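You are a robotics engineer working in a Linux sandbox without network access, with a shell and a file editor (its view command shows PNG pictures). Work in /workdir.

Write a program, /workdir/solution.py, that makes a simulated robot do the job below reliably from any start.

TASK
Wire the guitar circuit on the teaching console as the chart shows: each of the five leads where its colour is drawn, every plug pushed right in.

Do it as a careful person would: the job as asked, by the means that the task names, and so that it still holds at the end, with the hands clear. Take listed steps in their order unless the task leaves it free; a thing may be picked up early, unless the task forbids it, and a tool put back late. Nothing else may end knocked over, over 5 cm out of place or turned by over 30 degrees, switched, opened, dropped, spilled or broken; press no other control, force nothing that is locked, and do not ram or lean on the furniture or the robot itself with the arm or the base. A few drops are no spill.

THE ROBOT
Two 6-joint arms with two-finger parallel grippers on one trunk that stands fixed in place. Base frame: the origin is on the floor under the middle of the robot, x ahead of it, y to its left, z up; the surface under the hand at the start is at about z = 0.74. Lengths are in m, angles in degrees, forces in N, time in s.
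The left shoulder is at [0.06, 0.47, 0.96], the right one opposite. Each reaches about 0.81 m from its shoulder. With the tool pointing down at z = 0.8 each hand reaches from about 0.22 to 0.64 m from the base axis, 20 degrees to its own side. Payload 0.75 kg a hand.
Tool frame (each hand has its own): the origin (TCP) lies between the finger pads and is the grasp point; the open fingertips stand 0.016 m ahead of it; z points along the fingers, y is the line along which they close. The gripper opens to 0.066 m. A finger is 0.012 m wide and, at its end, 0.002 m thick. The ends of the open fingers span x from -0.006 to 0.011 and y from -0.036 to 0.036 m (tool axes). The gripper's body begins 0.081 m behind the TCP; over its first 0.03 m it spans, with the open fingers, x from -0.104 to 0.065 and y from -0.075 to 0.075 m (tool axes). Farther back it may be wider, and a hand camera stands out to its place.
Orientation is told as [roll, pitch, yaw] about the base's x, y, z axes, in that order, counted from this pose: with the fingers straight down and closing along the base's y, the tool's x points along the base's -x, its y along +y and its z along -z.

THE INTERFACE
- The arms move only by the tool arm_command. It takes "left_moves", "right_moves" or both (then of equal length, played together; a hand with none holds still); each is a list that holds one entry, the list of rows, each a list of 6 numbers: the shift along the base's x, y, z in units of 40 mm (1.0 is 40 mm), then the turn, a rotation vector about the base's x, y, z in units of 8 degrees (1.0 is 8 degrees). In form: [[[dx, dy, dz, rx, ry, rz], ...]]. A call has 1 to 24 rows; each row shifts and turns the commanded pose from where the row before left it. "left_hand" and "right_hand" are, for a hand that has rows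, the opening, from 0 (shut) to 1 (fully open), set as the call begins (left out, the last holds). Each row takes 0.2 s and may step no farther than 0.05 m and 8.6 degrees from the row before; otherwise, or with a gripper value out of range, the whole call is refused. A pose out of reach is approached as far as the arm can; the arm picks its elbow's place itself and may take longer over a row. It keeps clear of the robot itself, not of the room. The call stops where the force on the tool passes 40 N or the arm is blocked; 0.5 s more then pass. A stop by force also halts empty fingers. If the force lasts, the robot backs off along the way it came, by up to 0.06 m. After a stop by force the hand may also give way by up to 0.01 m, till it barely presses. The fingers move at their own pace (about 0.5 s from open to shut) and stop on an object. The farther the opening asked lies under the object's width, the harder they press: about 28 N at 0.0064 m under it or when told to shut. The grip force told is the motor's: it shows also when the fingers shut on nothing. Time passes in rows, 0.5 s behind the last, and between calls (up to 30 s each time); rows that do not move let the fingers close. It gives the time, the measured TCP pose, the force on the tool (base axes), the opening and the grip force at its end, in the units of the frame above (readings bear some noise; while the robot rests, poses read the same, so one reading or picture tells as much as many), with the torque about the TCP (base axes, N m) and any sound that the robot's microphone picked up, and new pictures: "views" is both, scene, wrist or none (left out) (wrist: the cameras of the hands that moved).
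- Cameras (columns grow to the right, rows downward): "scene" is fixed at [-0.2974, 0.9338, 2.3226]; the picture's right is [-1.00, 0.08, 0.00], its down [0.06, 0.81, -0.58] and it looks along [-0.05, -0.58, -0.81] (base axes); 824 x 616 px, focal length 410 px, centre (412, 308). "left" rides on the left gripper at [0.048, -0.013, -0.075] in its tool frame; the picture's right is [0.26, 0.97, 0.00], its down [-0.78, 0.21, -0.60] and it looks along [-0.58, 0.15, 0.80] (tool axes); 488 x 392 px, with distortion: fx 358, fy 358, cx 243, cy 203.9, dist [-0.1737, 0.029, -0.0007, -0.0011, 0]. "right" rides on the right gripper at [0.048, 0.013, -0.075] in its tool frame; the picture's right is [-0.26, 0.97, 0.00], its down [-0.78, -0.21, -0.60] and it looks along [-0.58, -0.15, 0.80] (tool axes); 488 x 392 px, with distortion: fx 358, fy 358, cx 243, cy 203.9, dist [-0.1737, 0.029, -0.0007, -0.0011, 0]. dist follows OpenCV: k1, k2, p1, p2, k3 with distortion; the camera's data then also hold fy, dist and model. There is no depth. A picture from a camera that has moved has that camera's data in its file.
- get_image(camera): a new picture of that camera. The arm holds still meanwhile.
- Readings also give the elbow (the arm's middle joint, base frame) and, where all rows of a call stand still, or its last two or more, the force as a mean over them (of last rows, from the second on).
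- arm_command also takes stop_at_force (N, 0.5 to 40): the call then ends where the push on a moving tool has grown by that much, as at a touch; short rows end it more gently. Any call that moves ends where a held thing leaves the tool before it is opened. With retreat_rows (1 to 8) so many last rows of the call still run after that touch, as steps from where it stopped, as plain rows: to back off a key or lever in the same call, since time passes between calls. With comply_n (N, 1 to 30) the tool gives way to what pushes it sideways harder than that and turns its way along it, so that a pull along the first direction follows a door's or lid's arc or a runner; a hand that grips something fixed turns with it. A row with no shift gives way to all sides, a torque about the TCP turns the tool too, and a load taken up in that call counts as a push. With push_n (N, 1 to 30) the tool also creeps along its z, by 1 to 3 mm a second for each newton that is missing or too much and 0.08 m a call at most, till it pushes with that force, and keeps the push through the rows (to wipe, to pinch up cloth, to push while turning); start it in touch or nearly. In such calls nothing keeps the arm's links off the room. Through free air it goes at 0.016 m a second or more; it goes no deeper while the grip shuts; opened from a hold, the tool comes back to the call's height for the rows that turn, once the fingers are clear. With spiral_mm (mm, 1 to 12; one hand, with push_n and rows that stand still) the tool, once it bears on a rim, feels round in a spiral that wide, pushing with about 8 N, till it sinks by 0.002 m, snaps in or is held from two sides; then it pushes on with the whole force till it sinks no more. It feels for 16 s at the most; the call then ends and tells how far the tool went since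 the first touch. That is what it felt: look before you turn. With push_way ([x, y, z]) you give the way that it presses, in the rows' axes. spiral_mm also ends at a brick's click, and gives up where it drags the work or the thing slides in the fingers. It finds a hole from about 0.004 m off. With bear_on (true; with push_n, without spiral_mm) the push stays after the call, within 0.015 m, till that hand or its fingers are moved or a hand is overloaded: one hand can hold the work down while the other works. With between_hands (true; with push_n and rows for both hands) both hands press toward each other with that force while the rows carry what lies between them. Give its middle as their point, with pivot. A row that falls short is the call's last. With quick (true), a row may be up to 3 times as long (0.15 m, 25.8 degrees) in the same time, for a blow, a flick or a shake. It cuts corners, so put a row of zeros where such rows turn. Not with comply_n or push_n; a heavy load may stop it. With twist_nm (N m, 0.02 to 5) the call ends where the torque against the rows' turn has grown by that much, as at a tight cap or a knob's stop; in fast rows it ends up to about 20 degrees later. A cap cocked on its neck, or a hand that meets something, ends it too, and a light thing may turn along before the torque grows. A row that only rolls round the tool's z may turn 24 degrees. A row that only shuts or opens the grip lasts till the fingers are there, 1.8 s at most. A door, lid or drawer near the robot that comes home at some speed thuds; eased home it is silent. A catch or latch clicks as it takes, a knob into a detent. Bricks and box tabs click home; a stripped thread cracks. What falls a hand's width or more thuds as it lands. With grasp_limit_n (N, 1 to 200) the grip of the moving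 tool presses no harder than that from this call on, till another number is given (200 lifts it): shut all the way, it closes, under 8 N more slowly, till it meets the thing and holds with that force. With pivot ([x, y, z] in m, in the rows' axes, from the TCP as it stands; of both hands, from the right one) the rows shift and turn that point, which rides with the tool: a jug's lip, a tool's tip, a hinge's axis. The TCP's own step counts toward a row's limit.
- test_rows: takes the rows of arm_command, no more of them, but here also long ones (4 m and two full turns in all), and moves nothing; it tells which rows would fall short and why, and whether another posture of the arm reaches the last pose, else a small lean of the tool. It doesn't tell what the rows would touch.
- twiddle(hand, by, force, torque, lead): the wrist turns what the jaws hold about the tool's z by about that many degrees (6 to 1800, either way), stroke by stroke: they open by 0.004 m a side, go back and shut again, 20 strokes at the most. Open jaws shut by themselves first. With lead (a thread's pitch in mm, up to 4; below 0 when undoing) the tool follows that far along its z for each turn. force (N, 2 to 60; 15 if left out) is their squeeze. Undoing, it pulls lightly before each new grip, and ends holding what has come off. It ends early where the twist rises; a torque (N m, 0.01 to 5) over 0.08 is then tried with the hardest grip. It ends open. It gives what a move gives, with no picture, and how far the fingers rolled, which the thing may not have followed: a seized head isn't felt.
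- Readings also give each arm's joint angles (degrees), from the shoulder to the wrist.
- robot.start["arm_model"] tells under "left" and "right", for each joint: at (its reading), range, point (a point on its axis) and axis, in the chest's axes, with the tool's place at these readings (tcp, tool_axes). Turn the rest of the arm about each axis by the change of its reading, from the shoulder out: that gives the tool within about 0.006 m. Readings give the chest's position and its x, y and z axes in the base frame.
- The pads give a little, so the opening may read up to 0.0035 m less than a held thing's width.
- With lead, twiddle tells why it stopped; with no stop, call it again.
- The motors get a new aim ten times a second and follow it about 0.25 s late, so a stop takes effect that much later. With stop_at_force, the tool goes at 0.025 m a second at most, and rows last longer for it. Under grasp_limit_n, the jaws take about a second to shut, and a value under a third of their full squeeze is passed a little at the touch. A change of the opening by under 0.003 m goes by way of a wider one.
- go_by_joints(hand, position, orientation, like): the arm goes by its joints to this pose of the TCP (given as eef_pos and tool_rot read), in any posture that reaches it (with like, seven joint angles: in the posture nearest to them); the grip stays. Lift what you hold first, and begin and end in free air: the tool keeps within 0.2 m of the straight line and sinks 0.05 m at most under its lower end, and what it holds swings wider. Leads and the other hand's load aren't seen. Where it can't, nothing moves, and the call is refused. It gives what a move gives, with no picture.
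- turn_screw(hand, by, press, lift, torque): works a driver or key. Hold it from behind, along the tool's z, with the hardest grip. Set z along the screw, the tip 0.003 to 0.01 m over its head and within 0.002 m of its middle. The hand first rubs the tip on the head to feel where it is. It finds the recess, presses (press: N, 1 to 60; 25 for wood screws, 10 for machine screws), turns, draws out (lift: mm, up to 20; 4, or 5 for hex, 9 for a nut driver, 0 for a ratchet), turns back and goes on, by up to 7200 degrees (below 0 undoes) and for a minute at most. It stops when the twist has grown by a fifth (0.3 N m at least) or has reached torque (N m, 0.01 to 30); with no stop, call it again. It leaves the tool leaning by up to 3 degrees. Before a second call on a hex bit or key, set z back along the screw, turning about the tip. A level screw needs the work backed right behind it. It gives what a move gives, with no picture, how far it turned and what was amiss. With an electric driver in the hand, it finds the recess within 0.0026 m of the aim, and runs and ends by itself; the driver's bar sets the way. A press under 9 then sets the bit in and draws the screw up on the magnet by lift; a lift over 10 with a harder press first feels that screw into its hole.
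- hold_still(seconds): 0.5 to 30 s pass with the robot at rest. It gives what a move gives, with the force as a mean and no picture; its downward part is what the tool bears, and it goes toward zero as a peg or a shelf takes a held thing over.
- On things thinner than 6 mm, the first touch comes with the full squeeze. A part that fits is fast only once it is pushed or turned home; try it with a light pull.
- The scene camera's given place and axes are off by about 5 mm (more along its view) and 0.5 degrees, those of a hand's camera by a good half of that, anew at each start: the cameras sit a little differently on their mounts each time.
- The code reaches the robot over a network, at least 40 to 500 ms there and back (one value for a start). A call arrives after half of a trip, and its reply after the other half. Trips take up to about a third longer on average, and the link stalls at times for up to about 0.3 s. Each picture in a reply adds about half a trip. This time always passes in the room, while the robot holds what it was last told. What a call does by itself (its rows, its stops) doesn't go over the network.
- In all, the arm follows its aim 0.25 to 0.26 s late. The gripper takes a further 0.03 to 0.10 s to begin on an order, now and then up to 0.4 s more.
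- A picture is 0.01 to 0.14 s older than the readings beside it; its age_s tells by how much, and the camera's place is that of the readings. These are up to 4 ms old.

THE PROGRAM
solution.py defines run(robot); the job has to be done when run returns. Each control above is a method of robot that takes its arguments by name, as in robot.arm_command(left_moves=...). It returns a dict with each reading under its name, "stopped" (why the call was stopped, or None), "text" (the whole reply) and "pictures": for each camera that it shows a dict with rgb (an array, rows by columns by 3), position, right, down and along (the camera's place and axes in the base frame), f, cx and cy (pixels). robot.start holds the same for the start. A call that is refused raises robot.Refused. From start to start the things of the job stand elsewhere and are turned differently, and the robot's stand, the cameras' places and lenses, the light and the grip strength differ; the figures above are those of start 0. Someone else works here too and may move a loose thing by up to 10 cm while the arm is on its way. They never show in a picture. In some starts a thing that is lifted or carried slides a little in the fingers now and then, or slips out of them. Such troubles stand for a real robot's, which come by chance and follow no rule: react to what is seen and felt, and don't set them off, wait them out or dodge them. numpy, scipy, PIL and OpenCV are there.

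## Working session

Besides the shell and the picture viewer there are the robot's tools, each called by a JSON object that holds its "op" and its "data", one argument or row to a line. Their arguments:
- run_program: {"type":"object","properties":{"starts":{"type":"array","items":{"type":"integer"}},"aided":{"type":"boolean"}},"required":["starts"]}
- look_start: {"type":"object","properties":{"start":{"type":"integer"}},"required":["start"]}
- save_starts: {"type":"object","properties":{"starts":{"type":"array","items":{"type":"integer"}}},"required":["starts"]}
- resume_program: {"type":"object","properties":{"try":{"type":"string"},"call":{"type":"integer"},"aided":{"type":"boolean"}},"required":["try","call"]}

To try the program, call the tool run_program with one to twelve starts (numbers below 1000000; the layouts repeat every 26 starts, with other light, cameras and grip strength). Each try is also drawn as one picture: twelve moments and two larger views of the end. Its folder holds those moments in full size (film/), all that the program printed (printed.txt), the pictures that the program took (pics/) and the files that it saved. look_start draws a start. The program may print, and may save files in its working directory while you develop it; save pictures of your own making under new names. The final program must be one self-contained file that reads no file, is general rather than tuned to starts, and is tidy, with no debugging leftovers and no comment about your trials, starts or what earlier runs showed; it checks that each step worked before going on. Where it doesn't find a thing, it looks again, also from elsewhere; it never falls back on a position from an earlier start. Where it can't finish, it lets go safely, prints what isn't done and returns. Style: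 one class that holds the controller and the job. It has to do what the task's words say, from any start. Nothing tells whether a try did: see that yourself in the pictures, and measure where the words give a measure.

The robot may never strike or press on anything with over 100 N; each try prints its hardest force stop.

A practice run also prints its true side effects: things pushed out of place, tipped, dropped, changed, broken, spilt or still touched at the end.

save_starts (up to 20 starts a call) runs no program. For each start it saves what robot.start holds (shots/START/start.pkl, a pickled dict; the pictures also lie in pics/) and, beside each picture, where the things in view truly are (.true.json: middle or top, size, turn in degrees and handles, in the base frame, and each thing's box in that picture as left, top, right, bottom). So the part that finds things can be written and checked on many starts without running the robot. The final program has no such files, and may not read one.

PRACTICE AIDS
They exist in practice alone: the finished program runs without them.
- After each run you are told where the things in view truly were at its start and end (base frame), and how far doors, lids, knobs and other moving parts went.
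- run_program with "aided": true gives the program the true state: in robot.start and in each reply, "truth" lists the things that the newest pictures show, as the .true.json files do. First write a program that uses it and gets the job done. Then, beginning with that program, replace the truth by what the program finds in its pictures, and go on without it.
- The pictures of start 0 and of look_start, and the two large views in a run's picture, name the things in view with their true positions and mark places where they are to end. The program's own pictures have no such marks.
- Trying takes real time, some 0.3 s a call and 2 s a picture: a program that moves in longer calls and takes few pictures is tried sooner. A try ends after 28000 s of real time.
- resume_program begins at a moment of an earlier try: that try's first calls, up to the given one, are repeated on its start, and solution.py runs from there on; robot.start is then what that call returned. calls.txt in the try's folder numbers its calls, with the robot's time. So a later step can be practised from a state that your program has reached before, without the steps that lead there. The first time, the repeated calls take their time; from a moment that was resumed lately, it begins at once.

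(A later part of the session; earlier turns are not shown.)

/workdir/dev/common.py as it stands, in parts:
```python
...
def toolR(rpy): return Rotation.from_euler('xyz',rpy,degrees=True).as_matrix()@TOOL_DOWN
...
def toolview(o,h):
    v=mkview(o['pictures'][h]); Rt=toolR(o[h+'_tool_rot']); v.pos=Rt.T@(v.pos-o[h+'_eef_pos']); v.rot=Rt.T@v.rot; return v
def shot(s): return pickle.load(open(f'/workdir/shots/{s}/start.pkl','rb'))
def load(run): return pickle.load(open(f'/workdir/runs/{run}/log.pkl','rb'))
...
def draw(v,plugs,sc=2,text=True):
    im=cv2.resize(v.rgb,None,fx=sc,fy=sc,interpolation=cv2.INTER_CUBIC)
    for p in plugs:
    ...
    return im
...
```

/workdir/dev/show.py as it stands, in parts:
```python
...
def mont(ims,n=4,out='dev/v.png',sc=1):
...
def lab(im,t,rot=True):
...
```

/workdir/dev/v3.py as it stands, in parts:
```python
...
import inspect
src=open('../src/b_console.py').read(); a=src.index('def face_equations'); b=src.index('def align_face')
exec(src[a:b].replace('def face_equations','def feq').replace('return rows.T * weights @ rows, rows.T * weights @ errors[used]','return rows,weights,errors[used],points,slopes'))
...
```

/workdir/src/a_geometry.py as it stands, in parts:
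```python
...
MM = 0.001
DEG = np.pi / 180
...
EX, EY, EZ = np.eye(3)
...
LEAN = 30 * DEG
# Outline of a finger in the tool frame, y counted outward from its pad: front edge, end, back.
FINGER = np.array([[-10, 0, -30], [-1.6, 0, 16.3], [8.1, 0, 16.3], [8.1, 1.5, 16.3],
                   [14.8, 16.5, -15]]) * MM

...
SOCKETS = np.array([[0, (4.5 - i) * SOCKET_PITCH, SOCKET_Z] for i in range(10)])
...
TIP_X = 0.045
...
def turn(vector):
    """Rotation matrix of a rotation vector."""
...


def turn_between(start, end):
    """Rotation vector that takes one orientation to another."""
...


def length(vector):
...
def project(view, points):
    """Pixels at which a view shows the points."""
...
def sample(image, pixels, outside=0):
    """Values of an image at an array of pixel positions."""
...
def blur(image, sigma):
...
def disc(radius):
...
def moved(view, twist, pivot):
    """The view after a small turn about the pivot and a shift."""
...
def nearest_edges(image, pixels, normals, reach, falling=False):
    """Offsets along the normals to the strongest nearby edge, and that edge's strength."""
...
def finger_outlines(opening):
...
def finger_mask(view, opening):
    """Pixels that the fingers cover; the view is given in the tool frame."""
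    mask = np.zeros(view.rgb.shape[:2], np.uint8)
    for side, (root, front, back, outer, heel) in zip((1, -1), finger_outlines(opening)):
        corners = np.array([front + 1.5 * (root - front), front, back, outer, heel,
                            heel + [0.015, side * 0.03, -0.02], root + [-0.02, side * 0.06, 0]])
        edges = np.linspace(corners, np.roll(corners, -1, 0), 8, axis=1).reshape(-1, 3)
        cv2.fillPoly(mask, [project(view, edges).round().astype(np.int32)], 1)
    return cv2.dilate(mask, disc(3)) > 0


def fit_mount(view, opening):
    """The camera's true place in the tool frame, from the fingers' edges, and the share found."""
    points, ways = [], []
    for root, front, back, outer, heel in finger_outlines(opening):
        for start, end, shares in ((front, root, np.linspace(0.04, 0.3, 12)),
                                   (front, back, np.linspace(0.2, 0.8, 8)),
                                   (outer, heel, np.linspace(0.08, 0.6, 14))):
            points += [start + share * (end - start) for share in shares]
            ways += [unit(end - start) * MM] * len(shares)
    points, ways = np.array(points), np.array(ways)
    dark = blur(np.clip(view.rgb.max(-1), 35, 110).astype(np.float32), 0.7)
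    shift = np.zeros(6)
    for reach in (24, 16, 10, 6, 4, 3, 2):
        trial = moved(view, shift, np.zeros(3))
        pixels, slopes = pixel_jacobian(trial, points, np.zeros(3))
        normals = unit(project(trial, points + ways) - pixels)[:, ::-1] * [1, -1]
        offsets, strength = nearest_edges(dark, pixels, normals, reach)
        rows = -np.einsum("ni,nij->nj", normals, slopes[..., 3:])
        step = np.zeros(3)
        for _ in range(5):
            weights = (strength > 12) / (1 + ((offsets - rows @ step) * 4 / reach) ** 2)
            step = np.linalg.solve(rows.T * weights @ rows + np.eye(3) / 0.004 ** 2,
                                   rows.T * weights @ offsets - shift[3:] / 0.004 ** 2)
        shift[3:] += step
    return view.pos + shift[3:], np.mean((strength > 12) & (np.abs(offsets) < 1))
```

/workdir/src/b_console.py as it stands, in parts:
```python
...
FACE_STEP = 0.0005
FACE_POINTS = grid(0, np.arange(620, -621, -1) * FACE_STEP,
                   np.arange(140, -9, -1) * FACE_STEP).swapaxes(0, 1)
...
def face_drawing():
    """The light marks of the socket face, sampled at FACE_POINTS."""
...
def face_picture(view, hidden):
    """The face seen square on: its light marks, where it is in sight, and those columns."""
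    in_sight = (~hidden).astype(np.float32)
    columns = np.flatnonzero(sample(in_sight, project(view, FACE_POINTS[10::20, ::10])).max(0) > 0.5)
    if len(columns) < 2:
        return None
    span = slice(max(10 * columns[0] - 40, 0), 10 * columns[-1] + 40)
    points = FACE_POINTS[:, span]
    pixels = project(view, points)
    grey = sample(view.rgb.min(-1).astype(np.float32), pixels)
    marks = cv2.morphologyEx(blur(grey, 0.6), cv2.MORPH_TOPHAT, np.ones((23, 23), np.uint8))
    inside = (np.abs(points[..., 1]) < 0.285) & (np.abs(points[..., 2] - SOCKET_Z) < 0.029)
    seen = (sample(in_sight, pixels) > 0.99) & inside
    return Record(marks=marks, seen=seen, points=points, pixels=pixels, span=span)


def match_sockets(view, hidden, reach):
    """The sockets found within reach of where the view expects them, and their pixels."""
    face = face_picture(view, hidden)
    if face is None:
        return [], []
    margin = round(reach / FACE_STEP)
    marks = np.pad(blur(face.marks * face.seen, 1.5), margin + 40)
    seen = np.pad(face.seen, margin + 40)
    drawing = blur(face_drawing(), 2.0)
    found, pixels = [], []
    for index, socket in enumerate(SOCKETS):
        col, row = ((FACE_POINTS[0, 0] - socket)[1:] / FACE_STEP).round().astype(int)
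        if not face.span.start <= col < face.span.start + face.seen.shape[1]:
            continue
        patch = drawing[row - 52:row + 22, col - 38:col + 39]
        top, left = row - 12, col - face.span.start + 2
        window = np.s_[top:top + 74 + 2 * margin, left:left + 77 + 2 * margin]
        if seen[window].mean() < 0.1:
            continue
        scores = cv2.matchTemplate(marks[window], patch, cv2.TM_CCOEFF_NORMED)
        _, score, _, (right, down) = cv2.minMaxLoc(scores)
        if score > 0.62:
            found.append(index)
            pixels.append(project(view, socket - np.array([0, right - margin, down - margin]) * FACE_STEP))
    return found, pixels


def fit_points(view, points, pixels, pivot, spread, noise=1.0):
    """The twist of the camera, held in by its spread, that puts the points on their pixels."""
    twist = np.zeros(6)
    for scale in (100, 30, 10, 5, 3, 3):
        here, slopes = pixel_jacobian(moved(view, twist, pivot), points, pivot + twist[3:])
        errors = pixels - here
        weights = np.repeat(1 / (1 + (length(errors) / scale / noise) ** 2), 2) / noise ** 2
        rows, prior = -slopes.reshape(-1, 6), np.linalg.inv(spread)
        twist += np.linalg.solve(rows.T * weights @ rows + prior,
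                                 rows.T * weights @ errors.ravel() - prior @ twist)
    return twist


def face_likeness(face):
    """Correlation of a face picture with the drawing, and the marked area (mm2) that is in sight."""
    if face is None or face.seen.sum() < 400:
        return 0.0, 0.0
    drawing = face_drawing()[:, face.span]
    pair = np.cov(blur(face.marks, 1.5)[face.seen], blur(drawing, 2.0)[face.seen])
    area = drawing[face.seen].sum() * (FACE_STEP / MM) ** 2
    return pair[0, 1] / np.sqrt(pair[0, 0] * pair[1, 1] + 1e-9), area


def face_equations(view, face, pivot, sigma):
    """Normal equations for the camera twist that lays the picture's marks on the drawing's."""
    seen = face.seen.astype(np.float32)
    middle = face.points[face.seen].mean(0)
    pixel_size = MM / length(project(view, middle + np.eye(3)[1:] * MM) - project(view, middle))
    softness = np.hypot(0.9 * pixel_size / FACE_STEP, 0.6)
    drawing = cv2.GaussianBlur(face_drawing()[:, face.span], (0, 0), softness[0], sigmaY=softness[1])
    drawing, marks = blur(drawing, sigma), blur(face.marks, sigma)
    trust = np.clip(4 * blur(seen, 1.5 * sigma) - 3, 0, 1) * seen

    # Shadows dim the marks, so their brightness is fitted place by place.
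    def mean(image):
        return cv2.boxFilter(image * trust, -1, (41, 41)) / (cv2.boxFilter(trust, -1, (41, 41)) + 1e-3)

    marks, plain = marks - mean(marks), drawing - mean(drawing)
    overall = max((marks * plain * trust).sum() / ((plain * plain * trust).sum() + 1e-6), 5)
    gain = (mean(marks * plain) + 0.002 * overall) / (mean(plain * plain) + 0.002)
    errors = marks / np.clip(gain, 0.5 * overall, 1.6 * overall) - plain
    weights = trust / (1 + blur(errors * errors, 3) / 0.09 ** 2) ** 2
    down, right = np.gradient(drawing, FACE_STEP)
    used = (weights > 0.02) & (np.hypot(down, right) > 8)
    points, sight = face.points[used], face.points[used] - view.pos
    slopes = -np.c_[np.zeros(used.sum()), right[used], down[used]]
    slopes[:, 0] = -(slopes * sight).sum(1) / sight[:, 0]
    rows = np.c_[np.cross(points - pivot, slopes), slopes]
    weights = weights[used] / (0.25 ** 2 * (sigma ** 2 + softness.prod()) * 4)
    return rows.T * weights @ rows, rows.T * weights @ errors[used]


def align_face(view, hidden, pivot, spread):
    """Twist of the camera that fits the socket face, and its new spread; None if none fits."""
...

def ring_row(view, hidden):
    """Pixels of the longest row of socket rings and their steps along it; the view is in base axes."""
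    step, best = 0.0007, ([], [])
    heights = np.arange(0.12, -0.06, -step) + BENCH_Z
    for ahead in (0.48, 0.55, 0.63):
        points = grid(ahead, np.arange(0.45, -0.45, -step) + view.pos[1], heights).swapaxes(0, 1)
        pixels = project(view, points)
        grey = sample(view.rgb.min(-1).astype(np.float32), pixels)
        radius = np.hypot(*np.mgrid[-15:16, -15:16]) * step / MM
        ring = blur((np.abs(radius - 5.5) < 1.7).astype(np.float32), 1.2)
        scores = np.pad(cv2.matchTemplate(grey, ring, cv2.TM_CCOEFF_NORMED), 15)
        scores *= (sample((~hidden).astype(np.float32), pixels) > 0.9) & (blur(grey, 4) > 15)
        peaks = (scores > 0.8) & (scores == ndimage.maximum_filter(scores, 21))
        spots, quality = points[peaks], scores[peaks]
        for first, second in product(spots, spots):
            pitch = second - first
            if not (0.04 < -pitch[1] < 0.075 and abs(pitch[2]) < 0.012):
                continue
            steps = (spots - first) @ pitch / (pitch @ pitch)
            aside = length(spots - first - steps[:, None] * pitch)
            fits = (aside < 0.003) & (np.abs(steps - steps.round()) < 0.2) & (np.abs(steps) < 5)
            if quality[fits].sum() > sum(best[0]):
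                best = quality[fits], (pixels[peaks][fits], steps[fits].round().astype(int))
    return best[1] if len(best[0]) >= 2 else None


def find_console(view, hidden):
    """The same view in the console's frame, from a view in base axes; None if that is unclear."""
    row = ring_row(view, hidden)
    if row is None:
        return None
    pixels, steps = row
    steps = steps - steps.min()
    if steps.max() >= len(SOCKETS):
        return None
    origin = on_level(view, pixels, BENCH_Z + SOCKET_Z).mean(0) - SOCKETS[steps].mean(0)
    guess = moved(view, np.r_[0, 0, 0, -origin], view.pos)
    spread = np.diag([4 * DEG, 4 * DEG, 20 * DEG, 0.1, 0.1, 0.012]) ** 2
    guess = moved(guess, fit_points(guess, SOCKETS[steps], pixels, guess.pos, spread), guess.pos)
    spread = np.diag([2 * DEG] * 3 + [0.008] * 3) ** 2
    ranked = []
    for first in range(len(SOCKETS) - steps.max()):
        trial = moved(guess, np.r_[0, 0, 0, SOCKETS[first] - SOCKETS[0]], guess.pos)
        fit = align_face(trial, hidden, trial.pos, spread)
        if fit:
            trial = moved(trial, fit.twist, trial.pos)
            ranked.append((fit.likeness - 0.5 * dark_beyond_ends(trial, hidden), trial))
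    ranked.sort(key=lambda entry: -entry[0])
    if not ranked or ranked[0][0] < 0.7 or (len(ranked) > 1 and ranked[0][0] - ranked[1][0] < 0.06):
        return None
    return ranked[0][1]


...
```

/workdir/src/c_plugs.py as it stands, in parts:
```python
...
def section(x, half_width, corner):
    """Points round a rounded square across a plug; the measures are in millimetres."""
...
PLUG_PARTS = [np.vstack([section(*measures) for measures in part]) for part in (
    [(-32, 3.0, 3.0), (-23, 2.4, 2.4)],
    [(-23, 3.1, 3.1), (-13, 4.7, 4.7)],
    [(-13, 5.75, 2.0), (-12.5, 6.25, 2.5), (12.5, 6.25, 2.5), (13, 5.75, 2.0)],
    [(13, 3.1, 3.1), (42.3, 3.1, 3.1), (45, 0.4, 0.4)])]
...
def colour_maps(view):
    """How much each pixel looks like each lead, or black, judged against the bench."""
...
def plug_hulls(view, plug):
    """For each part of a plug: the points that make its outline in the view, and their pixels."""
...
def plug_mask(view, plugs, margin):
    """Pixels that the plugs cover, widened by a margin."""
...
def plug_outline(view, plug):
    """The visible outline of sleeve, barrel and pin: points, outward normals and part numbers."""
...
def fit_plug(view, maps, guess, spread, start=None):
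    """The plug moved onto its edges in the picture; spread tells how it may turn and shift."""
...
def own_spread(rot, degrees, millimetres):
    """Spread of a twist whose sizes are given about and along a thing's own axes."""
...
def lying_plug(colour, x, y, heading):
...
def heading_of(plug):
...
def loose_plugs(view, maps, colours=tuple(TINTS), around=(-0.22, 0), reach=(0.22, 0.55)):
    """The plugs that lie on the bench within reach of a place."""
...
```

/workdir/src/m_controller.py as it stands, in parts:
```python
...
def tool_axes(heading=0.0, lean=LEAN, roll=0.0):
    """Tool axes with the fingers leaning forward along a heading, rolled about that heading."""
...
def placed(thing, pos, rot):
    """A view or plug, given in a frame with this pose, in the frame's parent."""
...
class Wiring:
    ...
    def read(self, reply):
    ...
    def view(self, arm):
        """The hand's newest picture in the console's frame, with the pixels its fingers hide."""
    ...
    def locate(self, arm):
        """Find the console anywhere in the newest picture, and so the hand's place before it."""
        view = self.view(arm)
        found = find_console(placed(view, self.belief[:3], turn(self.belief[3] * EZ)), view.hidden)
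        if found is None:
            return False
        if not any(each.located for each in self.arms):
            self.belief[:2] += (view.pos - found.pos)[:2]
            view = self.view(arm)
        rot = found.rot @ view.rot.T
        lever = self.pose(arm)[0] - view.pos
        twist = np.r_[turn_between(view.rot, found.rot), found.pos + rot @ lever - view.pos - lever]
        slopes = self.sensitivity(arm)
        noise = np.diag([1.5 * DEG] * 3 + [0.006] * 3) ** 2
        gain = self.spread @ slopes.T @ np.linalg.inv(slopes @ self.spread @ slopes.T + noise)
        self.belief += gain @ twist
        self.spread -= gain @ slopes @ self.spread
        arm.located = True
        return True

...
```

```bash
cd /workdir; python3 - <<'E'
import re
p='src/a_geometry.py'; s=open(p).read()
s=s.replace('''FINGER = np.array([[-10, 0, -30], [-1.6, 0, 16.3], [8.1, 0, 16.3], [8.1, 1.5, 16.3],
                   [14.8, 16.5, -15]]) * MM''','''FINGER = np.array([[-17.3, 4.2, -30], [-1.6, 0, 16.3], [8.1, 0, 16.3], [8.2, 1.2, 16.3],
                   [18.4, 24.6, -34.6], [18.4, 60, -34.6], [0, 60, -50], [0, 5.4, -48]]) * MM''')
s=s.replace("# Outline of a finger in the tool frame, y counted outward from its pad: front edge, end, back.","# Outline of a finger in the tool frame, y counted outward from its pad: down the front edge,\n# across the end, up the back and round the root.")
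a=s.index("    for side, (root, front, back, outer, heel) in zip"); b=s.index("    return cv2.dilate(mask, disc(3)) > 0")
s=s[:a]+'''    for corners in finger_outlines(opening):
        edges = np.linspace(corners, np.roll(corners, -1, 0), 12, axis=1).reshape(-1, 3)
        cv2.fillPoly(mask, [project(view, edges).round().astype(np.int32)], 1)
'''+s[b:]
s=s.replace("for root, front, back, outer, heel in finger_outlines","for root, front, back, outer, heel, *_ in finger_outlines").replace("np.linspace(0.08, 0.6, 14)","np.linspace(0.05, 0.37, 14)")
open(p,'w').write(s)
E
cd dev; cat > h1.py <<'E'
from common import *
L=pickle.load(open('../runs/011_start0/log.pkl','rb')); st=shot(0)
v0=toolview(st,'right'); pos,share=fit_mount(v0,st['right_width']); print(v0.pos*1e3,pos*1e3,share)
ims=[]
for i in (5,7,9,11):
    o=L[i]['o']; v=toolview(o,'right'); v.pos=pos; v.hidden=hid=finger_mask(v,o['right_width'])
    tp=np.array(o['right_eef_pos'])-[.533,.045,.74]; tR=toolR(o['right_tool_rot'])
    vw=placed(v,tp,tR)
    maps=colour_maps(vw)
    R=tool_axes(0,22*DEG).T
    g=Record(colour='white',pos=R@np.array([.004,0,-.0125]),rot=R)
    v.hidden=hid&False
    p=fit_plug(v,maps,g,own_spread(g.rot,(2,4,.7),(3,.3,2)))
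    print(i,R.T@p.pos*1e3,R.T@turn_between(R,p.rot)/DEG,np.array([p.barrel,p.sleeve,p.score]),np.sqrt(np.diag(p.spread))*[57,57,57,1e3,1e3,1e3], 'tip',R.T@(p.pos+TIP_X*p.rot[:,0])*1e3)
    f=align_face(vw,hid|plug_mask(v,[p],3),tp,np.diag([2*DEG,4*DEG,2*DEG,.006,.006,.006])**2)
    if f:
        P=moved(placed(p,tp,tR),f.twist,tp); print('    ',f.twist*[57,57,57,1e3,1e3,1e3],np.sqrt(np.diag(f.spread))*[57,57,57,1e3,1e3,1e3],round(f.likeness,2),'plug',P.pos*1e3,turn_between(np.eye(3),P.rot)/DEG,'tip',(P.pos+TIP_X*P.rot[:,0])*1e3)
    v.rgb=(255*(v.rgb/255.)**.6).astype(np.uint8); im=draw(v,[p],4)
    e=cv2.resize(hid.astype(np.uint8),None,fx=4,fy=4,interpolation=0); im[cv2.morphologyEx(e,cv2.MORPH_GRADIENT,disc(1))>0]=(0,255,0)
    ims.append(lab(im[300:1568,650:1400],str(i)))
mont(ims,4,'v.png',.66)
E
python3 h1.py
```

```text
[ 48.82  13.89 -74.84] [ 48.69  12.42 -69.23] 1.0
5 [  2.56  -0.04 -12.3 ] [-0.33 -2.73  0.09] [0.78 0.72 1.93] [1.1  0.66 0.39 0.33 0.1  0.53] tip [ 47.5    0.04 -10.15]
     [-0.42  0.35 -0.14 -5.68 -1.11 -2.02] [0.32 1.42 1.46 0.85 2.83 2.82] 0.97 plug [-108.35 -110.94    6.22] [-0.18 -5.46  4.01] tip [ -63.66 -107.79   10.49]
7 [  3.88  -0.3  -13.22] [ 0.01 -3.49  0.17] [0.7  0.91 2.08] [1.17 0.67 0.4  0.34 0.1  0.55] tip [ 48.79  -0.16 -10.48]
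9 [  3.31  -0.15 -12.72] [ 0.29 -3.3   0.24] [0.69 0.89 2.  ] [1.14 0.49 0.39 0.32 0.1  0.52] tip [ 48.23   0.03 -10.13]
     [-0.16  1.89  0.34 -6.26 -0.56 -0.31] [0.07 0.56 0.09 0.42 0.18 0.59] 0.97 plug [-60.72 -82.27  32.91] [-0.1  -3.9   0.89] tip [-15.83 -81.57  35.97]
11 [  3.55  -0.21 -12.77] [ 0.47 -4.33  0.43] [0.69 0.84 1.92] [1.22 0.55 0.39 0.35 0.1  0.56] tip [48.42  0.11 -9.38]
```

View /workdir/dev/v.png

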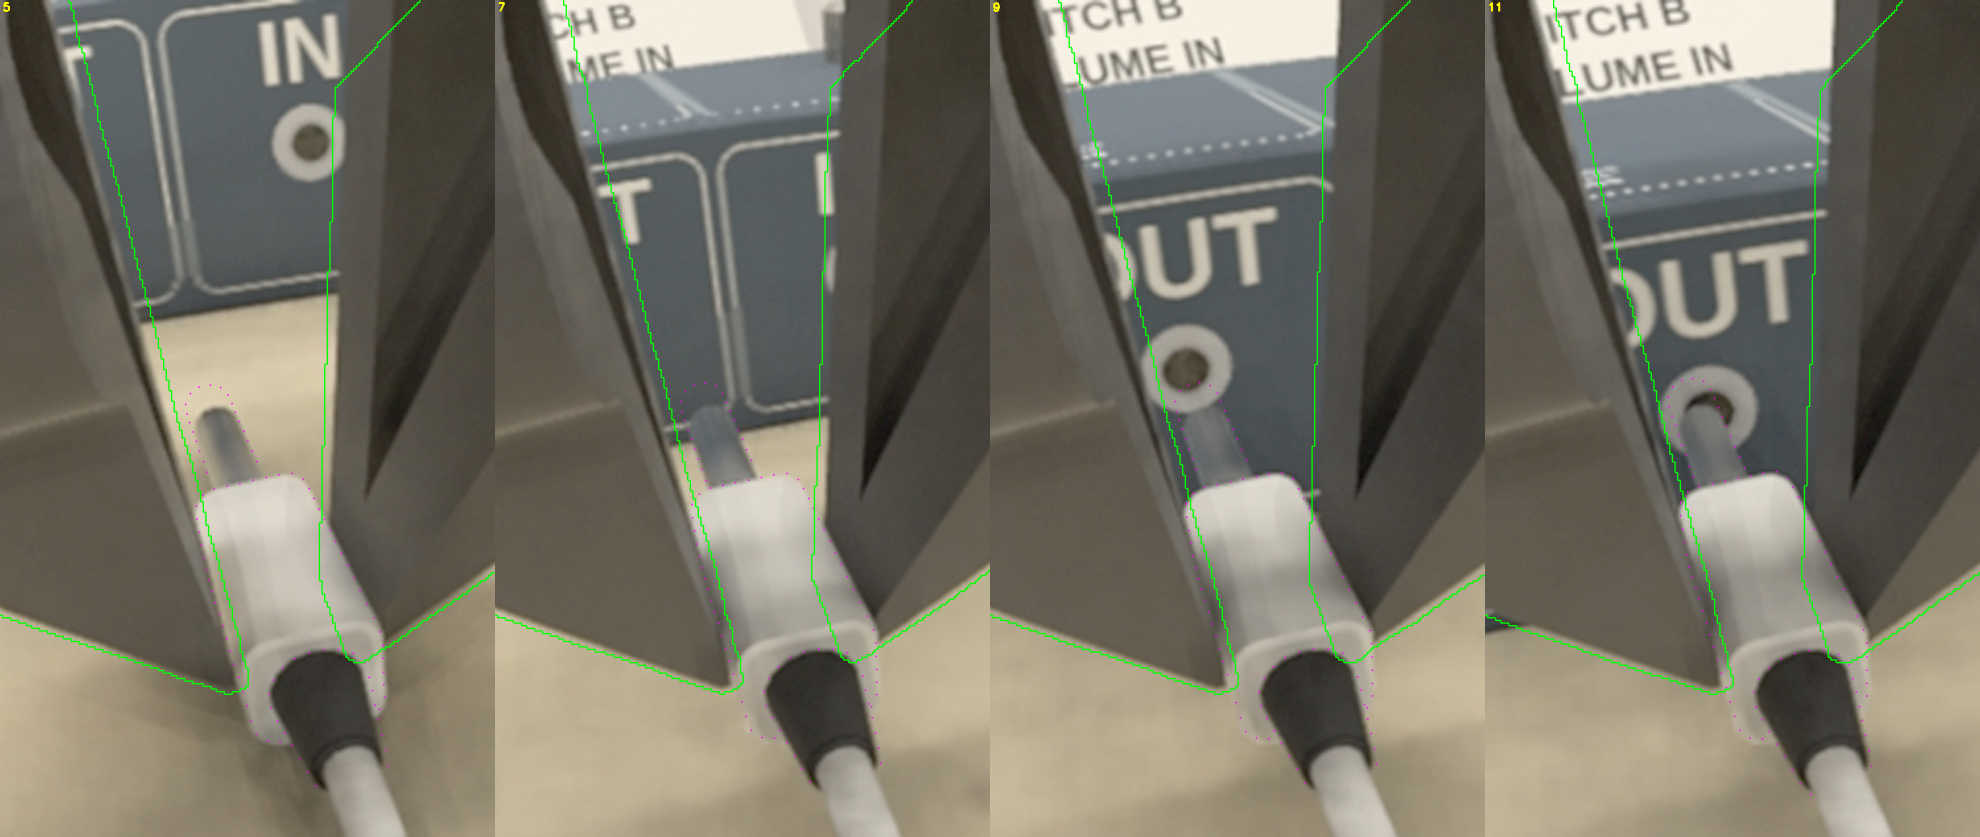

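```bash
cd /workdir; sed -i 's/FINGER = np.array(\[\[-17.3, 4.2, -30\]/FINGER = np.array([[-22.4, 5.5, -45]/; s/\[0, 60, -50\], \[0, 5.4, -48\]\]/[0, 60, -52], [0, 5.6, -50]]/; s/np.linspace(0.04, 0.3, 12)/np.linspace(0.03, 0.25, 12)/' src/a_geometry.py; cd dev; cat > h4.py <<'E'
from common import *
import common
L=pickle.load(open('../runs/005_start0/log.pkl','rb')); st=shot(0)
print([t for t in L[1]['o']['truth'] if t['name']=='white plug'][0])
v0=toolview(st,'right'); pos,share=fit_mount(v0,st['right_width'])
ims=[]
for i in (1,2,3):
    o=L[i]['o']; v=toolview(o,'right'); v.pos=pos; v.hidden=hid=finger_mask(v,o['right_width'])
    tp=np.array(o['right_eef_pos'])-[.533,.045,.74]; tR=toolR(o['right_tool_rot'])
    vw=placed(v,tp,tR)
    f=align_face(vw,hid,tp,np.diag([2*DEG,4*DEG,2*DEG,.006,.006,.006])**2)
    print(f.twist*[57,57,57,1e3,1e3,1e3],np.sqrt(np.diag(f.spread))*[57,57,57,1e3,1e3,1e3],round(f.likeness,2))
    vw=moved(vw,f.twist,tp); maps=colour_maps(vw)
    ps=loose_plugs(vw,maps)
    for p in ps: print('  ',p.colour,p.pos*1e3,turn_between(np.eye(3),p.rot)/DEG,round(p.score,2))
    ims.append(lab(draw(vw,ps,3),str(i)))
mont(ims[1:],2,'v.png',.66)
E
python3 h4.py
```

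```text
{'name': 'white plug', 'centre': [0.439, -0.008, 0.746], 'size': [0.013, 0.013, 0.068], 'yaw': -86.0, 'tilt': 90, 'foot_top_z': [0.74, 0.753]}
[-0.31  1.8   0.3  -6.29 -0.2  -0.17] [0.13 0.38 0.14 0.9  0.56 0.89] 0.96
   green [-106.22 -201.96    6.25] [ -2.22   0.33 -19.24] 2.01
   blue [-75.12 -12.82   6.23] [ 1.37 -0.44 -2.2 ] 1.63
   white [-105.15 -102.15    6.3 ] [4.69 0.37 3.64] 0.93Traceback (most recent call last):
  File "/workdir/dev/h4.py", line 12, in <module>
    print(f.twist*[57,57,57,1e3,1e3,1e3],np.sqrt(np.diag(f.spread))*[57,57,57,1e3,1e3,1e3],round(f.likeness,2))
          ^^^^^^^
AttributeError: 'NoneType' object has no attribute 'twist'
```

```bash
cd /workdir/dev; cat > h5.py <<'E'
from common import *
def dbg(view, hidden, pivot, spread):
    prior = np.linalg.inv(spread)
    distance = length(SOCKETS - view.pos).min()
    doubt = np.sqrt(np.trace(spread[:3, :3])) * distance + np.sqrt(np.trace(spread[3:, 3:]))
    found, pixels = match_sockets(view, hidden, np.clip(2 * doubt, 0.006, 0.022))
    twist = np.zeros(6); print('found',found)
    if found: twist = fit_points(view, SOCKETS[found], np.array(pixels), pivot, spread, noise=1.5)
    for sigma in (4, 3, 2, 1.5, 1, 1):
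        trial = moved(view, twist, pivot); face = face_picture(trial, hidden)
        print('  ',sigma,twist*[57,57,57,1e3,1e3,1e3],np.array(face_likeness(face)))
        if face is None: return
        information, pull = face_equations(trial, face, pivot + twist[3:], sigma)
        twist += np.linalg.solve(information + prior, pull - prior @ twist)
    d=face_drawing()[:,face.span]
    c=np.flatnonzero(face.seen.any(0)); sl=np.s_[:,max(c[0]-10,0):c[-1]+10]
    return np.dstack([np.clip(face.marks*2,0,255),d*200,face.seen*120]).astype(np.uint8)[sl]
st=shot(0); v0=toolview(st,'right'); pos,share=fit_mount(v0,st['right_width']); ims=[]
for r,i in (('005',2),('011',7),('011',11),('011',9)):
    L=pickle.load(open(f'../runs/{r}_start0/log.pkl','rb'))
    o=L[i]['o']; v=toolview(o,'right'); v.pos=pos; v.hidden=hid=finger_mask(v,o['right_width'])
    tp=np.array(o['right_eef_pos'])-[.539,.045,.74]; tR=toolR(o['right_tool_rot'])
    R=tool_axes(0,22*DEG).T; g=Record(colour='white',pos=R@np.array([.003,0,-.0125]),rot=R)
    if r=='011': hid=hid|plug_mask(v,[g],3)
    ims.append(dbg(placed(v,tp,tR),hid,tp,np.diag([2*DEG,4*DEG,2*DEG,.004,.004,.004])**2))
mont(ims,2,'v.png',1.5)
E
python3 h5.py
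```

```text
found [6, 7, 8]
   4 [-6.91 -0.38  1.85 -0.37 -1.08  0.27] [  0.46 702.9 ]
   3 [-1.96  0.65  0.95  1.21 -1.61 -0.92] [  0.76 668.06]
   2 [-0.67  1.18 -0.04 -0.04 -0.38 -0.6 ] [  0.96 667.27]
   1.5 [-0.4   1.17 -0.09 -0.31 -0.4  -0.75] [  0.97 667.02]
   1 [-0.37  1.33 -0.06 -0.33 -0.49 -0.41] [  0.98 667.47]
   1 [-0.37  1.45 -0.04 -0.33 -0.53 -0.14] [  0.98 667.67]
found [6, 7]
   4 [ 0.55 -1.31 -0.02  6.22 -1.69  0.11] [  0.44 210.15]
   3 [ 0.18 -1.2  -0.19  0.48 -0.41  0.51] [  0.48 210.17]
   2 [-0.06 -0.67 -0.12  0.14 -0.36  0.34] [  0.55 205.6 ]
   1.5 [-0.15 -0.32 -0.04  0.08 -0.37  0.1 ] [  0.6  202.76]
   1 [-0.13 -0.2  -0.02 -0.18 -0.34  0.05] [  0.61 200.19]
   1 [-0.11 -0.24 -0.02 -0.62 -0.28  0.09] [  0.61 200.  ]
found [4, 6]
   4 [-3.02  1.44  0.5   1.68  0.48 -2.13] [  0.54 403.97]
   3 [-0.44  1.19  0.58 -0.48 -0.08 -0.94] [  0.91 371.95]
   2 [-0.23  1.17  0.49 -0.69 -0.2  -0.93] [  0.96 366.4 ]
   1.5 [-0.11  1.55  0.48 -0.64 -0.22 -0.67] [  0.97 364.43]
   1 [-0.07  1.8   0.48 -0.55 -0.22 -0.48] [  0.98 363.62]
   1 [-0.07  1.91  0.49 -0.5  -0.23 -0.4 ] [  0.98 363.62]
found [5, 6, 8]
   4 [  2.51   0.2    2.29 -10.36  -0.83   1.91] [  0.62 337.3 ]
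   3 [ 0.59  1.17  0.13 -0.77  0.37 -0.51] [  0.84 325.46]
   2 [ 0.1   1.29  0.17 -0.35 -0.26 -0.84] [  0.95 317.67]
   1.5 [-0.09  1.55  0.29 -0.39 -0.46 -0.62] [  0.97 317.23]
   1 [-0.15  1.76  0.33 -0.34 -0.53 -0.43] [  0.97 316.53]
   1 [-0.16  1.86  0.34 -0.31 -0.55 -0.32] [  0.97 316.47]
```

View /workdir/dev/v.png

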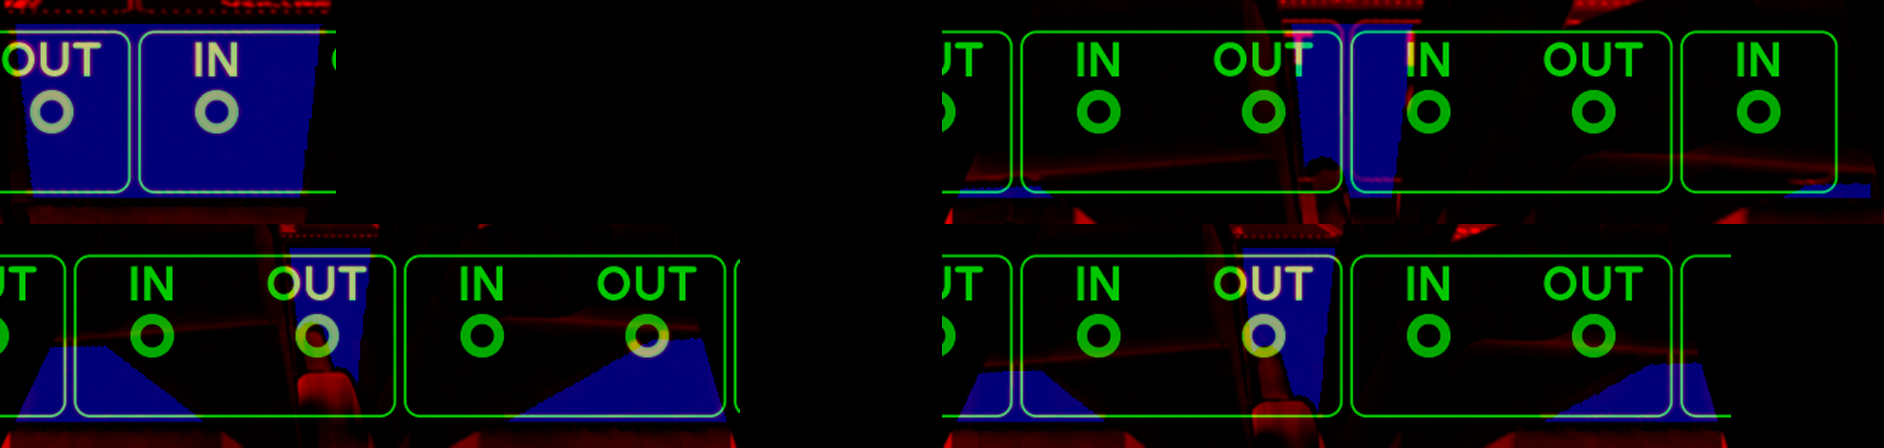

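```bash
cd /workdir; python3 - <<'E'
p='src/b_console.py'; s=open(p).read()
a=s.index("def match_sockets"); b=s.index("def fit_points")
s=s[:a]+'''def match_sockets(face, view, reach):
    """The sockets found within reach of where the view expects them, with their pixels."""
    margin = round(reach / FACE_STEP)
    marks = np.pad(blur(face.marks * face.seen, 1.5), margin + 40)
    seen = np.pad(face.seen, margin + 40)
    drawing = blur(face_drawing(), 2.0)
    matches = []
    for socket in SOCKETS:
        col, row = ((FACE_POINTS[0, 0] - socket)[1:] / FACE_STEP).round().astype(int)
        if not face.span.start <= col < face.span.start + face.seen.shape[1]:
            continue
        patch = drawing[row - 52:row + 22, col - 38:col + 39]
        top, left = row - 12, col - face.span.start + 2
        window = np.s_[top:top + 74 + 2 * margin, left:left + 77 + 2 * margin]
        _, score, _, (right, down) = cv2.minMaxLoc(cv2.matchTemplate(marks[window], patch, cv2.TM_CCOEFF_NORMED))
        if score > 0.62 and np.average(seen[window][down:down + 74, right:right + 77], weights=patch) > 0.6:
            shift = np.array([0, right - margin, down - margin]) * FACE_STEP
            matches.append((socket, project(view, socket - shift)))
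    return matches


def match_whole(face, view, reach):
    """A point of the face with its pixel, from shifting all that is in sight over the drawing."""
    margin = round(reach / FACE_STEP)
    drawing, seen = np.pad(blur(face_drawing(), 2.0)[:, face.span], margin), face.seen.astype(np.float32)
    marks = blur(face.marks, 1.5) * seen
    overlap = cv2.matchTemplate(drawing, marks, cv2.TM_CCORR)
    right, down = cv2.minMaxLoc(overlap / np.sqrt(cv2.matchTemplate(drawing ** 2, seen, cv2.TM_CCORR) + 20))[3]
    middle = np.average(face.points[face.seen], axis=0, weights=marks[face.seen] ** 2 + 1)
    return [(middle - np.array([0, right - margin, down - margin]) * FACE_STEP, project(view, middle))]


'''+s[b:]
s=s.replace('''    return Record(marks=marks, seen=seen, points=points, pixels=pixels, span=span)''','''    if (face_drawing()[:, span] * seen).sum() * (FACE_STEP / MM) ** 2 < 60:
        return None
    return Record(marks=marks, seen=seen, points=points, span=span)''')
s=s.replace('''"""The face seen square on: its light marks, where it is in sight, and those columns."""''','''"""The face's light marks seen square on and where they are in sight; None if too few are."""''')
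a=s.index("def face_likeness"); b=s.index("def face_equations")
s=s[:a]+'''def face_likeness(face):
    """Correlation of a face picture with the drawing."""
    pair = np.cov(blur(face.marks, 1.5)[face.seen], blur(face_drawing()[:, face.span], 2.0)[face.seen])
    return pair[0, 1] / np.sqrt(pair[0, 0] * pair[1, 1] + 1e-9)


'''+s[b:]
a=s.index("    prior = np.linalg.inv(spread)\n    distance"); b=s.index("def ring_row")
s=s[:a]+'''    face, prior = face_picture(view, hidden), np.linalg.inv(spread)
    if face is None:
        return None
    distance = length(SOCKETS - view.pos).min()
    doubt = np.sqrt(np.trace(spread[:3, :3])) * distance + np.sqrt(np.trace(spread[3:, 3:]))
    reach = np.clip(2 * doubt, 0.008, 0.022)
    points, pixels = map(np.array, zip(*match_sockets(face, view, reach) or match_whole(face, view, reach)))
    twist = fit_points(view, points, pixels, pivot, spread, noise=1.5)
    for sigma in (4, 3, 2, 1.5, 1.5, 1, 1, 1):
        trial = moved(view, twist, pivot)
        face = face_picture(trial, hidden)
        if face is None:
            return None
        information, pull = face_equations(trial, face, pivot + twist[3:], sigma)
        twist += np.linalg.solve(information + prior, pull - prior @ twist)
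    likeness = face_likeness(face)
    if likeness < 0.7 or twist @ prior @ twist > 150:
        return None
    return Record(twist=twist, spread=np.linalg.inv(information + prior), likeness=likeness)


'''+s[b:]
# find_console: candidates near an expected place only
s=s.replace('''def find_console(view, hidden):
    """The same view in the console's frame, from a view in base axes; None if that is unclear."""''','''def find_console(view, hidden, expected=None):
    """The same view in the console's frame, from a view in base axes; None if that is unclear.

    Expected is about where the camera is in the console's frame, if that is known.
    """''')
s=s.replace('''        fit = align_face(trial, hidden, trial.pos, spread)
        if fit:''','''        if expected is not None and abs(trial.pos - expected)[1] > 0.09:
            continue
        fit = align_face(trial, hidden, trial.pos, spread)
        if fit:''')
s=s.replace("if not ranked or ranked[0][0] < 0.7 or","if not ranked or ranked[0][0] < 0.72 or")
open(p,'w').write(s)
p='src/m_controller.py'; s=open(p).read()
s=s.replace('''        view = self.view(arm)
        found = find_console(placed(view, self.belief[:3], turn(self.belief[3] * EZ)), view.hidden)
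        if found is None:
            return False
        if not any(each.located for each in self.arms):''','''        view, known = self.view(arm), any(each.located for each in self.arms)
        found = find_console(placed(view, self.belief[:3], turn(self.belief[3] * EZ)), view.hidden,
                             view.pos if known else None)
        if found is None:
            return False
        if not known:''')
open(p,'w').write(s)
E
cd dev; cat > h6.py <<'E'
from common import *
from scipy.optimize import least_squares
st=shot(0); v0=toolview(st,'right'); pos,share=fit_mount(v0,st['right_width']); V=[]
for r,i in (('005',1),('005',2),('005',3),('011',5),('011',7),('011',9),('011',11)):
    L=pickle.load(open(f'../runs/{r}_start0/log.pkl','rb'))
    o=L[i]['o']; v=toolview(o,'right'); v.pos=pos; v.hidden=hid=finger_mask(v,o['right_width'])
    tp=np.array(o['right_eef_pos'])-[.539,.045,.74]; tR=toolR(o['right_tool_rot'])
    R=tool_axes(0,22*DEG).T; g=Record(colour='white',pos=R@np.array([.003,0,-.0125]),rot=R)
    if r=='011': hid=hid|plug_mask(v,[g],3)
    vw=placed(v,tp,tR); f=align_face(vw,hid,tp,np.diag([2*DEG,4*DEG,2*DEG,.004,.004,.004])**2)
    print(r,i,f and (f.twist*[57,57,57,1e3,1e3,1e3],round(f.likeness,2)))
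    V.append(moved(vw,f.twist,tp))
pickle.dump(V,open('closeups.pkl','wb'))
ims=[]
for v in V[1:3]:
    ps=loose_plugs(v,colour_maps(v))
    for p in ps:
        print('  ',p.colour,p.pos*1e3,turn_between(np.eye(3),p.rot)/DEG,round(p.score,2))
        c=(project(v,p.pos+.008*p.rot[:,0])*5).astype(int); im=np.pad(draw(v,[p],5),((400,400),(400,400),(0,0)))
        ims.append(lab(im[c[1]+50:c[1]+750,c[0]+200:c[0]+600],p.colour))
mont(ims,5,'v.png',1)
E
python3 h6.py
```

```text
005 1 (array([-0.29,  1.73,  0.33, -0.53, -0.29, -0.27]), np.float64(0.96))
005 2 (array([-0.36,  1.43, -0.03, -0.35, -0.54, -0.16]), np.float64(0.98))
005 3 (array([-0.39,  1.28, -0.15, -0.04, -0.78, -0.4 ]), np.float64(0.97))
011 5 (array([-0.41,  0.35, -0.33,  0.15, -0.72, -1.96]), np.float64(0.97))
011 7 (array([-0.32,  0.6 , -0.13, -1.34,  0.05, -2.01]), np.float64(0.96))
011 9 (array([-0.16,  1.85,  0.34, -0.31, -0.55, -0.33]), np.float64(0.97))
011 11 (array([-0.07,  1.9 ,  0.49, -0.51, -0.23, -0.4 ]), np.float64(0.98))
   white [-108.17 -102.2     6.33] [ 1.66 -0.89  3.31] 1.57
   green [-105.87 -202.33    6.27] [ -0.51   0.42 -19.63] 1.15
   blue [-75.29 -11.68   6.26] [ 0.44 -0.52 -3.96] 0.85
   white [-108.42  -47.05    6.3 ] [-2.73  0.9   3.81] 0.64
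   white [-108.2  -102.23    6.29] [ 1.05 -0.8   2.83] 1.64
   white [-108.62  -47.27    6.39] [-1.22 -0.22  3.3 ] 0.78
```

View /workdir/dev/v.png

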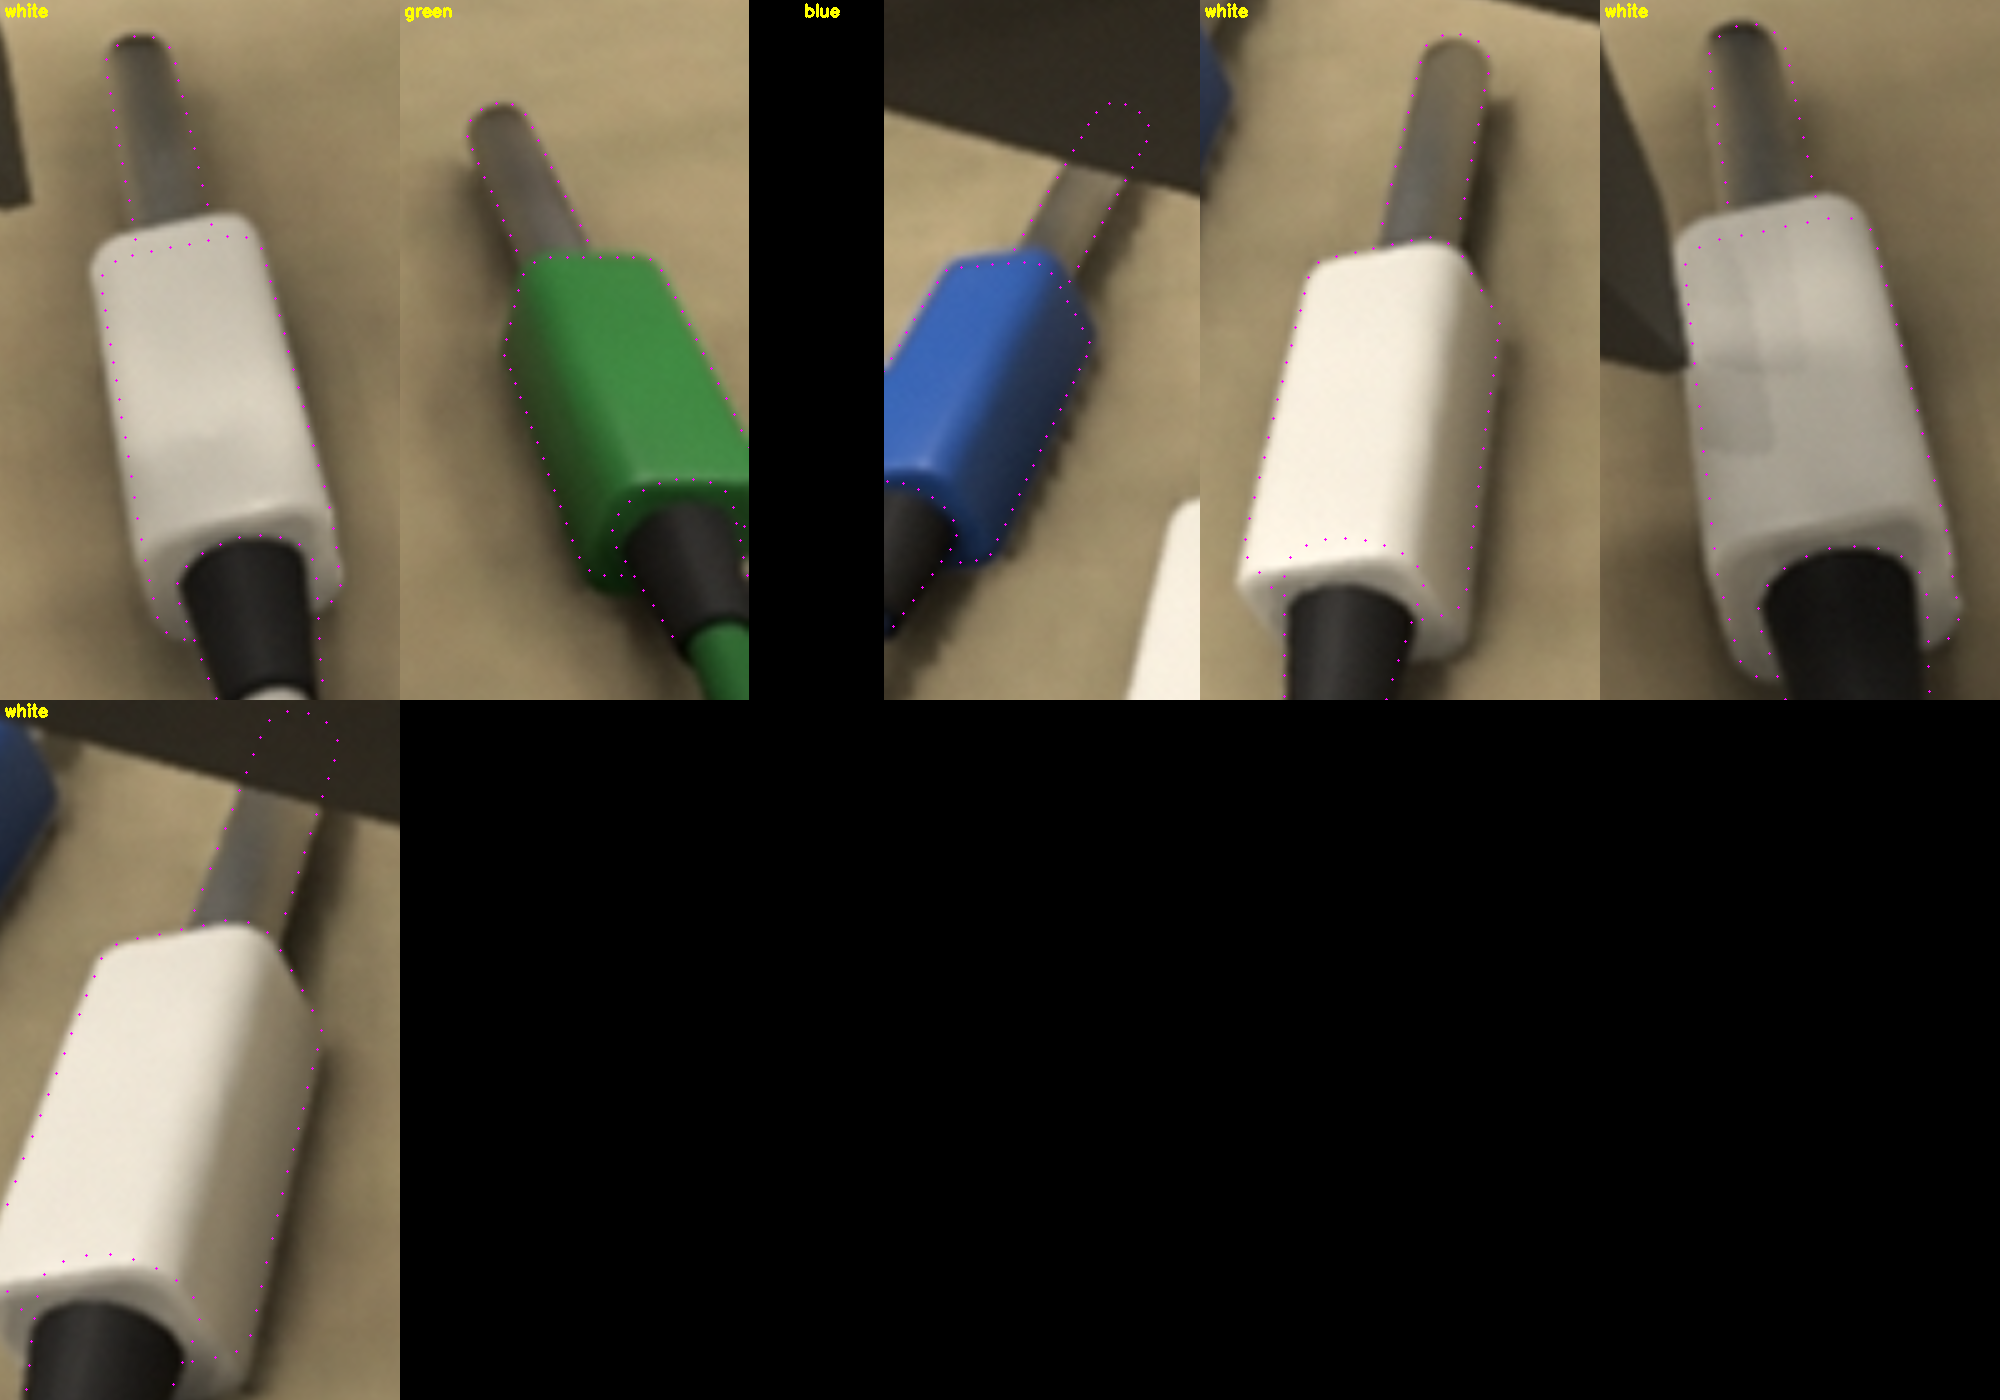

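```bash
cd /workdir/dev; cat > h7.py <<'E'
from common import *
import common
from scipy.optimize import least_squares
V=pickle.load(open('closeups.pkl','rb'))
def parts(P):
    hl,hw,cr,sl,r0,r1,tip,cone,pr=P
    return [np.vstack([section(*m) for m in part]) for part in ([(-hl-sl-9,3,3),(-hl-sl,2.4,2.4)],[(-hl-sl,r0,r0),(-hl,r1,r1)],[(-hl,hw-.5,cr-.5),(-hl+.5,hw,cr),(hl-.5,hw,cr),(hl,hw-.5,cr-.5)],[(hl,pr,pr),(tip-cone,pr,pr),(tip-cone*.3,pr*.7,pr*.7),(tip,.4,.4)])]
P=np.array([15,6.4,2.5,10,3.1,4.7,43,3,3.1])
def setp(P): PLUG_PARTS[:]=parts(P)
setp(P); data=[]
for v in V[:3]:
    m=colour_maps(v)
    for p in loose_plugs(v,m): data.append([v,m,p]); print(p.colour,p.pos*1e3,round(p.score,2))
for it in range(4):
    obs=[]
    for d in data:
        v,m,p=d; g=lying_plug(p.colour,*p.pos[:2],heading_of(p)); p=d[2]=fit_plug(v,m,g,own_spread(g.rot,(1,.5,5),(3,3,.5)))
        pts,nn,pa=plug_outline(v,p); px=project(v,pts); off,st=nearest_edges(m['rgb'],px,nn,3)
        ok=(st>10)&(sample((~v.hidden).astype(np.float32),px)>.99)&(px>3).all(1)&(px<[484,388]).all(1)
        obs.append(((px+nn*off[:,None])[ok],pa[ok]))
    def res(x):
        setp(x[:9]); out=[(x[:9]-[15,6.4,2.5,10,3.1,4.7,43,3,3.1])*.3]
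        for i,((v,m,p),(px,pa)) in enumerate(zip(data,obs)):
            t=x[9+4*i:13+4*i]; H=plug_hulls(v,moved(p,np.r_[0,0,t[0]*DEG,t[1:]*MM],p.pos))
            out.append([cv2.pointPolygonTest(H[k][1],tuple(q),True) for q,k in zip(px,pa)]); out.append([t[3]*4])
        return np.concatenate(out)
    x0=np.r_[P,np.zeros(4*len(data))]
    def jac(x):
        r=res(x); return np.array([(res(x+.05*e)-r)/.05 for e in np.eye(len(x))]).T
    r=least_squares(res,x0,jac,loss='cauchy',f_scale=.6,max_nfev=8); P=r.x[:9]; setp(P); print(P,np.median(abs(r.fun)),r.x[12::4])
E
python3 h7.py
```

```text
green [-104.88 -202.36    6.2 ] 1.82
blue [-73.96 -13.06   6.22] 1.39
white [-106.39 -102.21    6.26] 1.09
white [-106.4  -101.98    6.27] 1.82
white [-109.55  -47.12    6.25] 0.89
white [-106.59 -102.1     6.15] 1.89
white [-110.04  -47.04    6.18] 0.59
[14.17  6.5   2.78  9.78  3.07  4.27 43.82  2.56  3.19] 0.20060807642327505 [-0.29 -0.14 -0.07  0.03  0.05  0.1   0.12]
[13.98  6.49  2.83 10.71  2.93  4.27 44.05  2.21  3.18] 0.15262619369680971 [-0.01  0.01 -0.07  0.01  0.06  0.04  0.12]
[13.97  6.49  2.85  9.25  3.12  4.26 44.06  2.1   3.18] 0.14472496465057644 [-0.    0.   -0.07  0.03  0.11  0.01  0.06]
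[13.98  6.48  2.82 10.31  2.97  4.27 44.08  2.1   3.18] 0.14772020622490878 [-0.01  0.01 -0.07  0.01  0.04  0.02  0.05]
```

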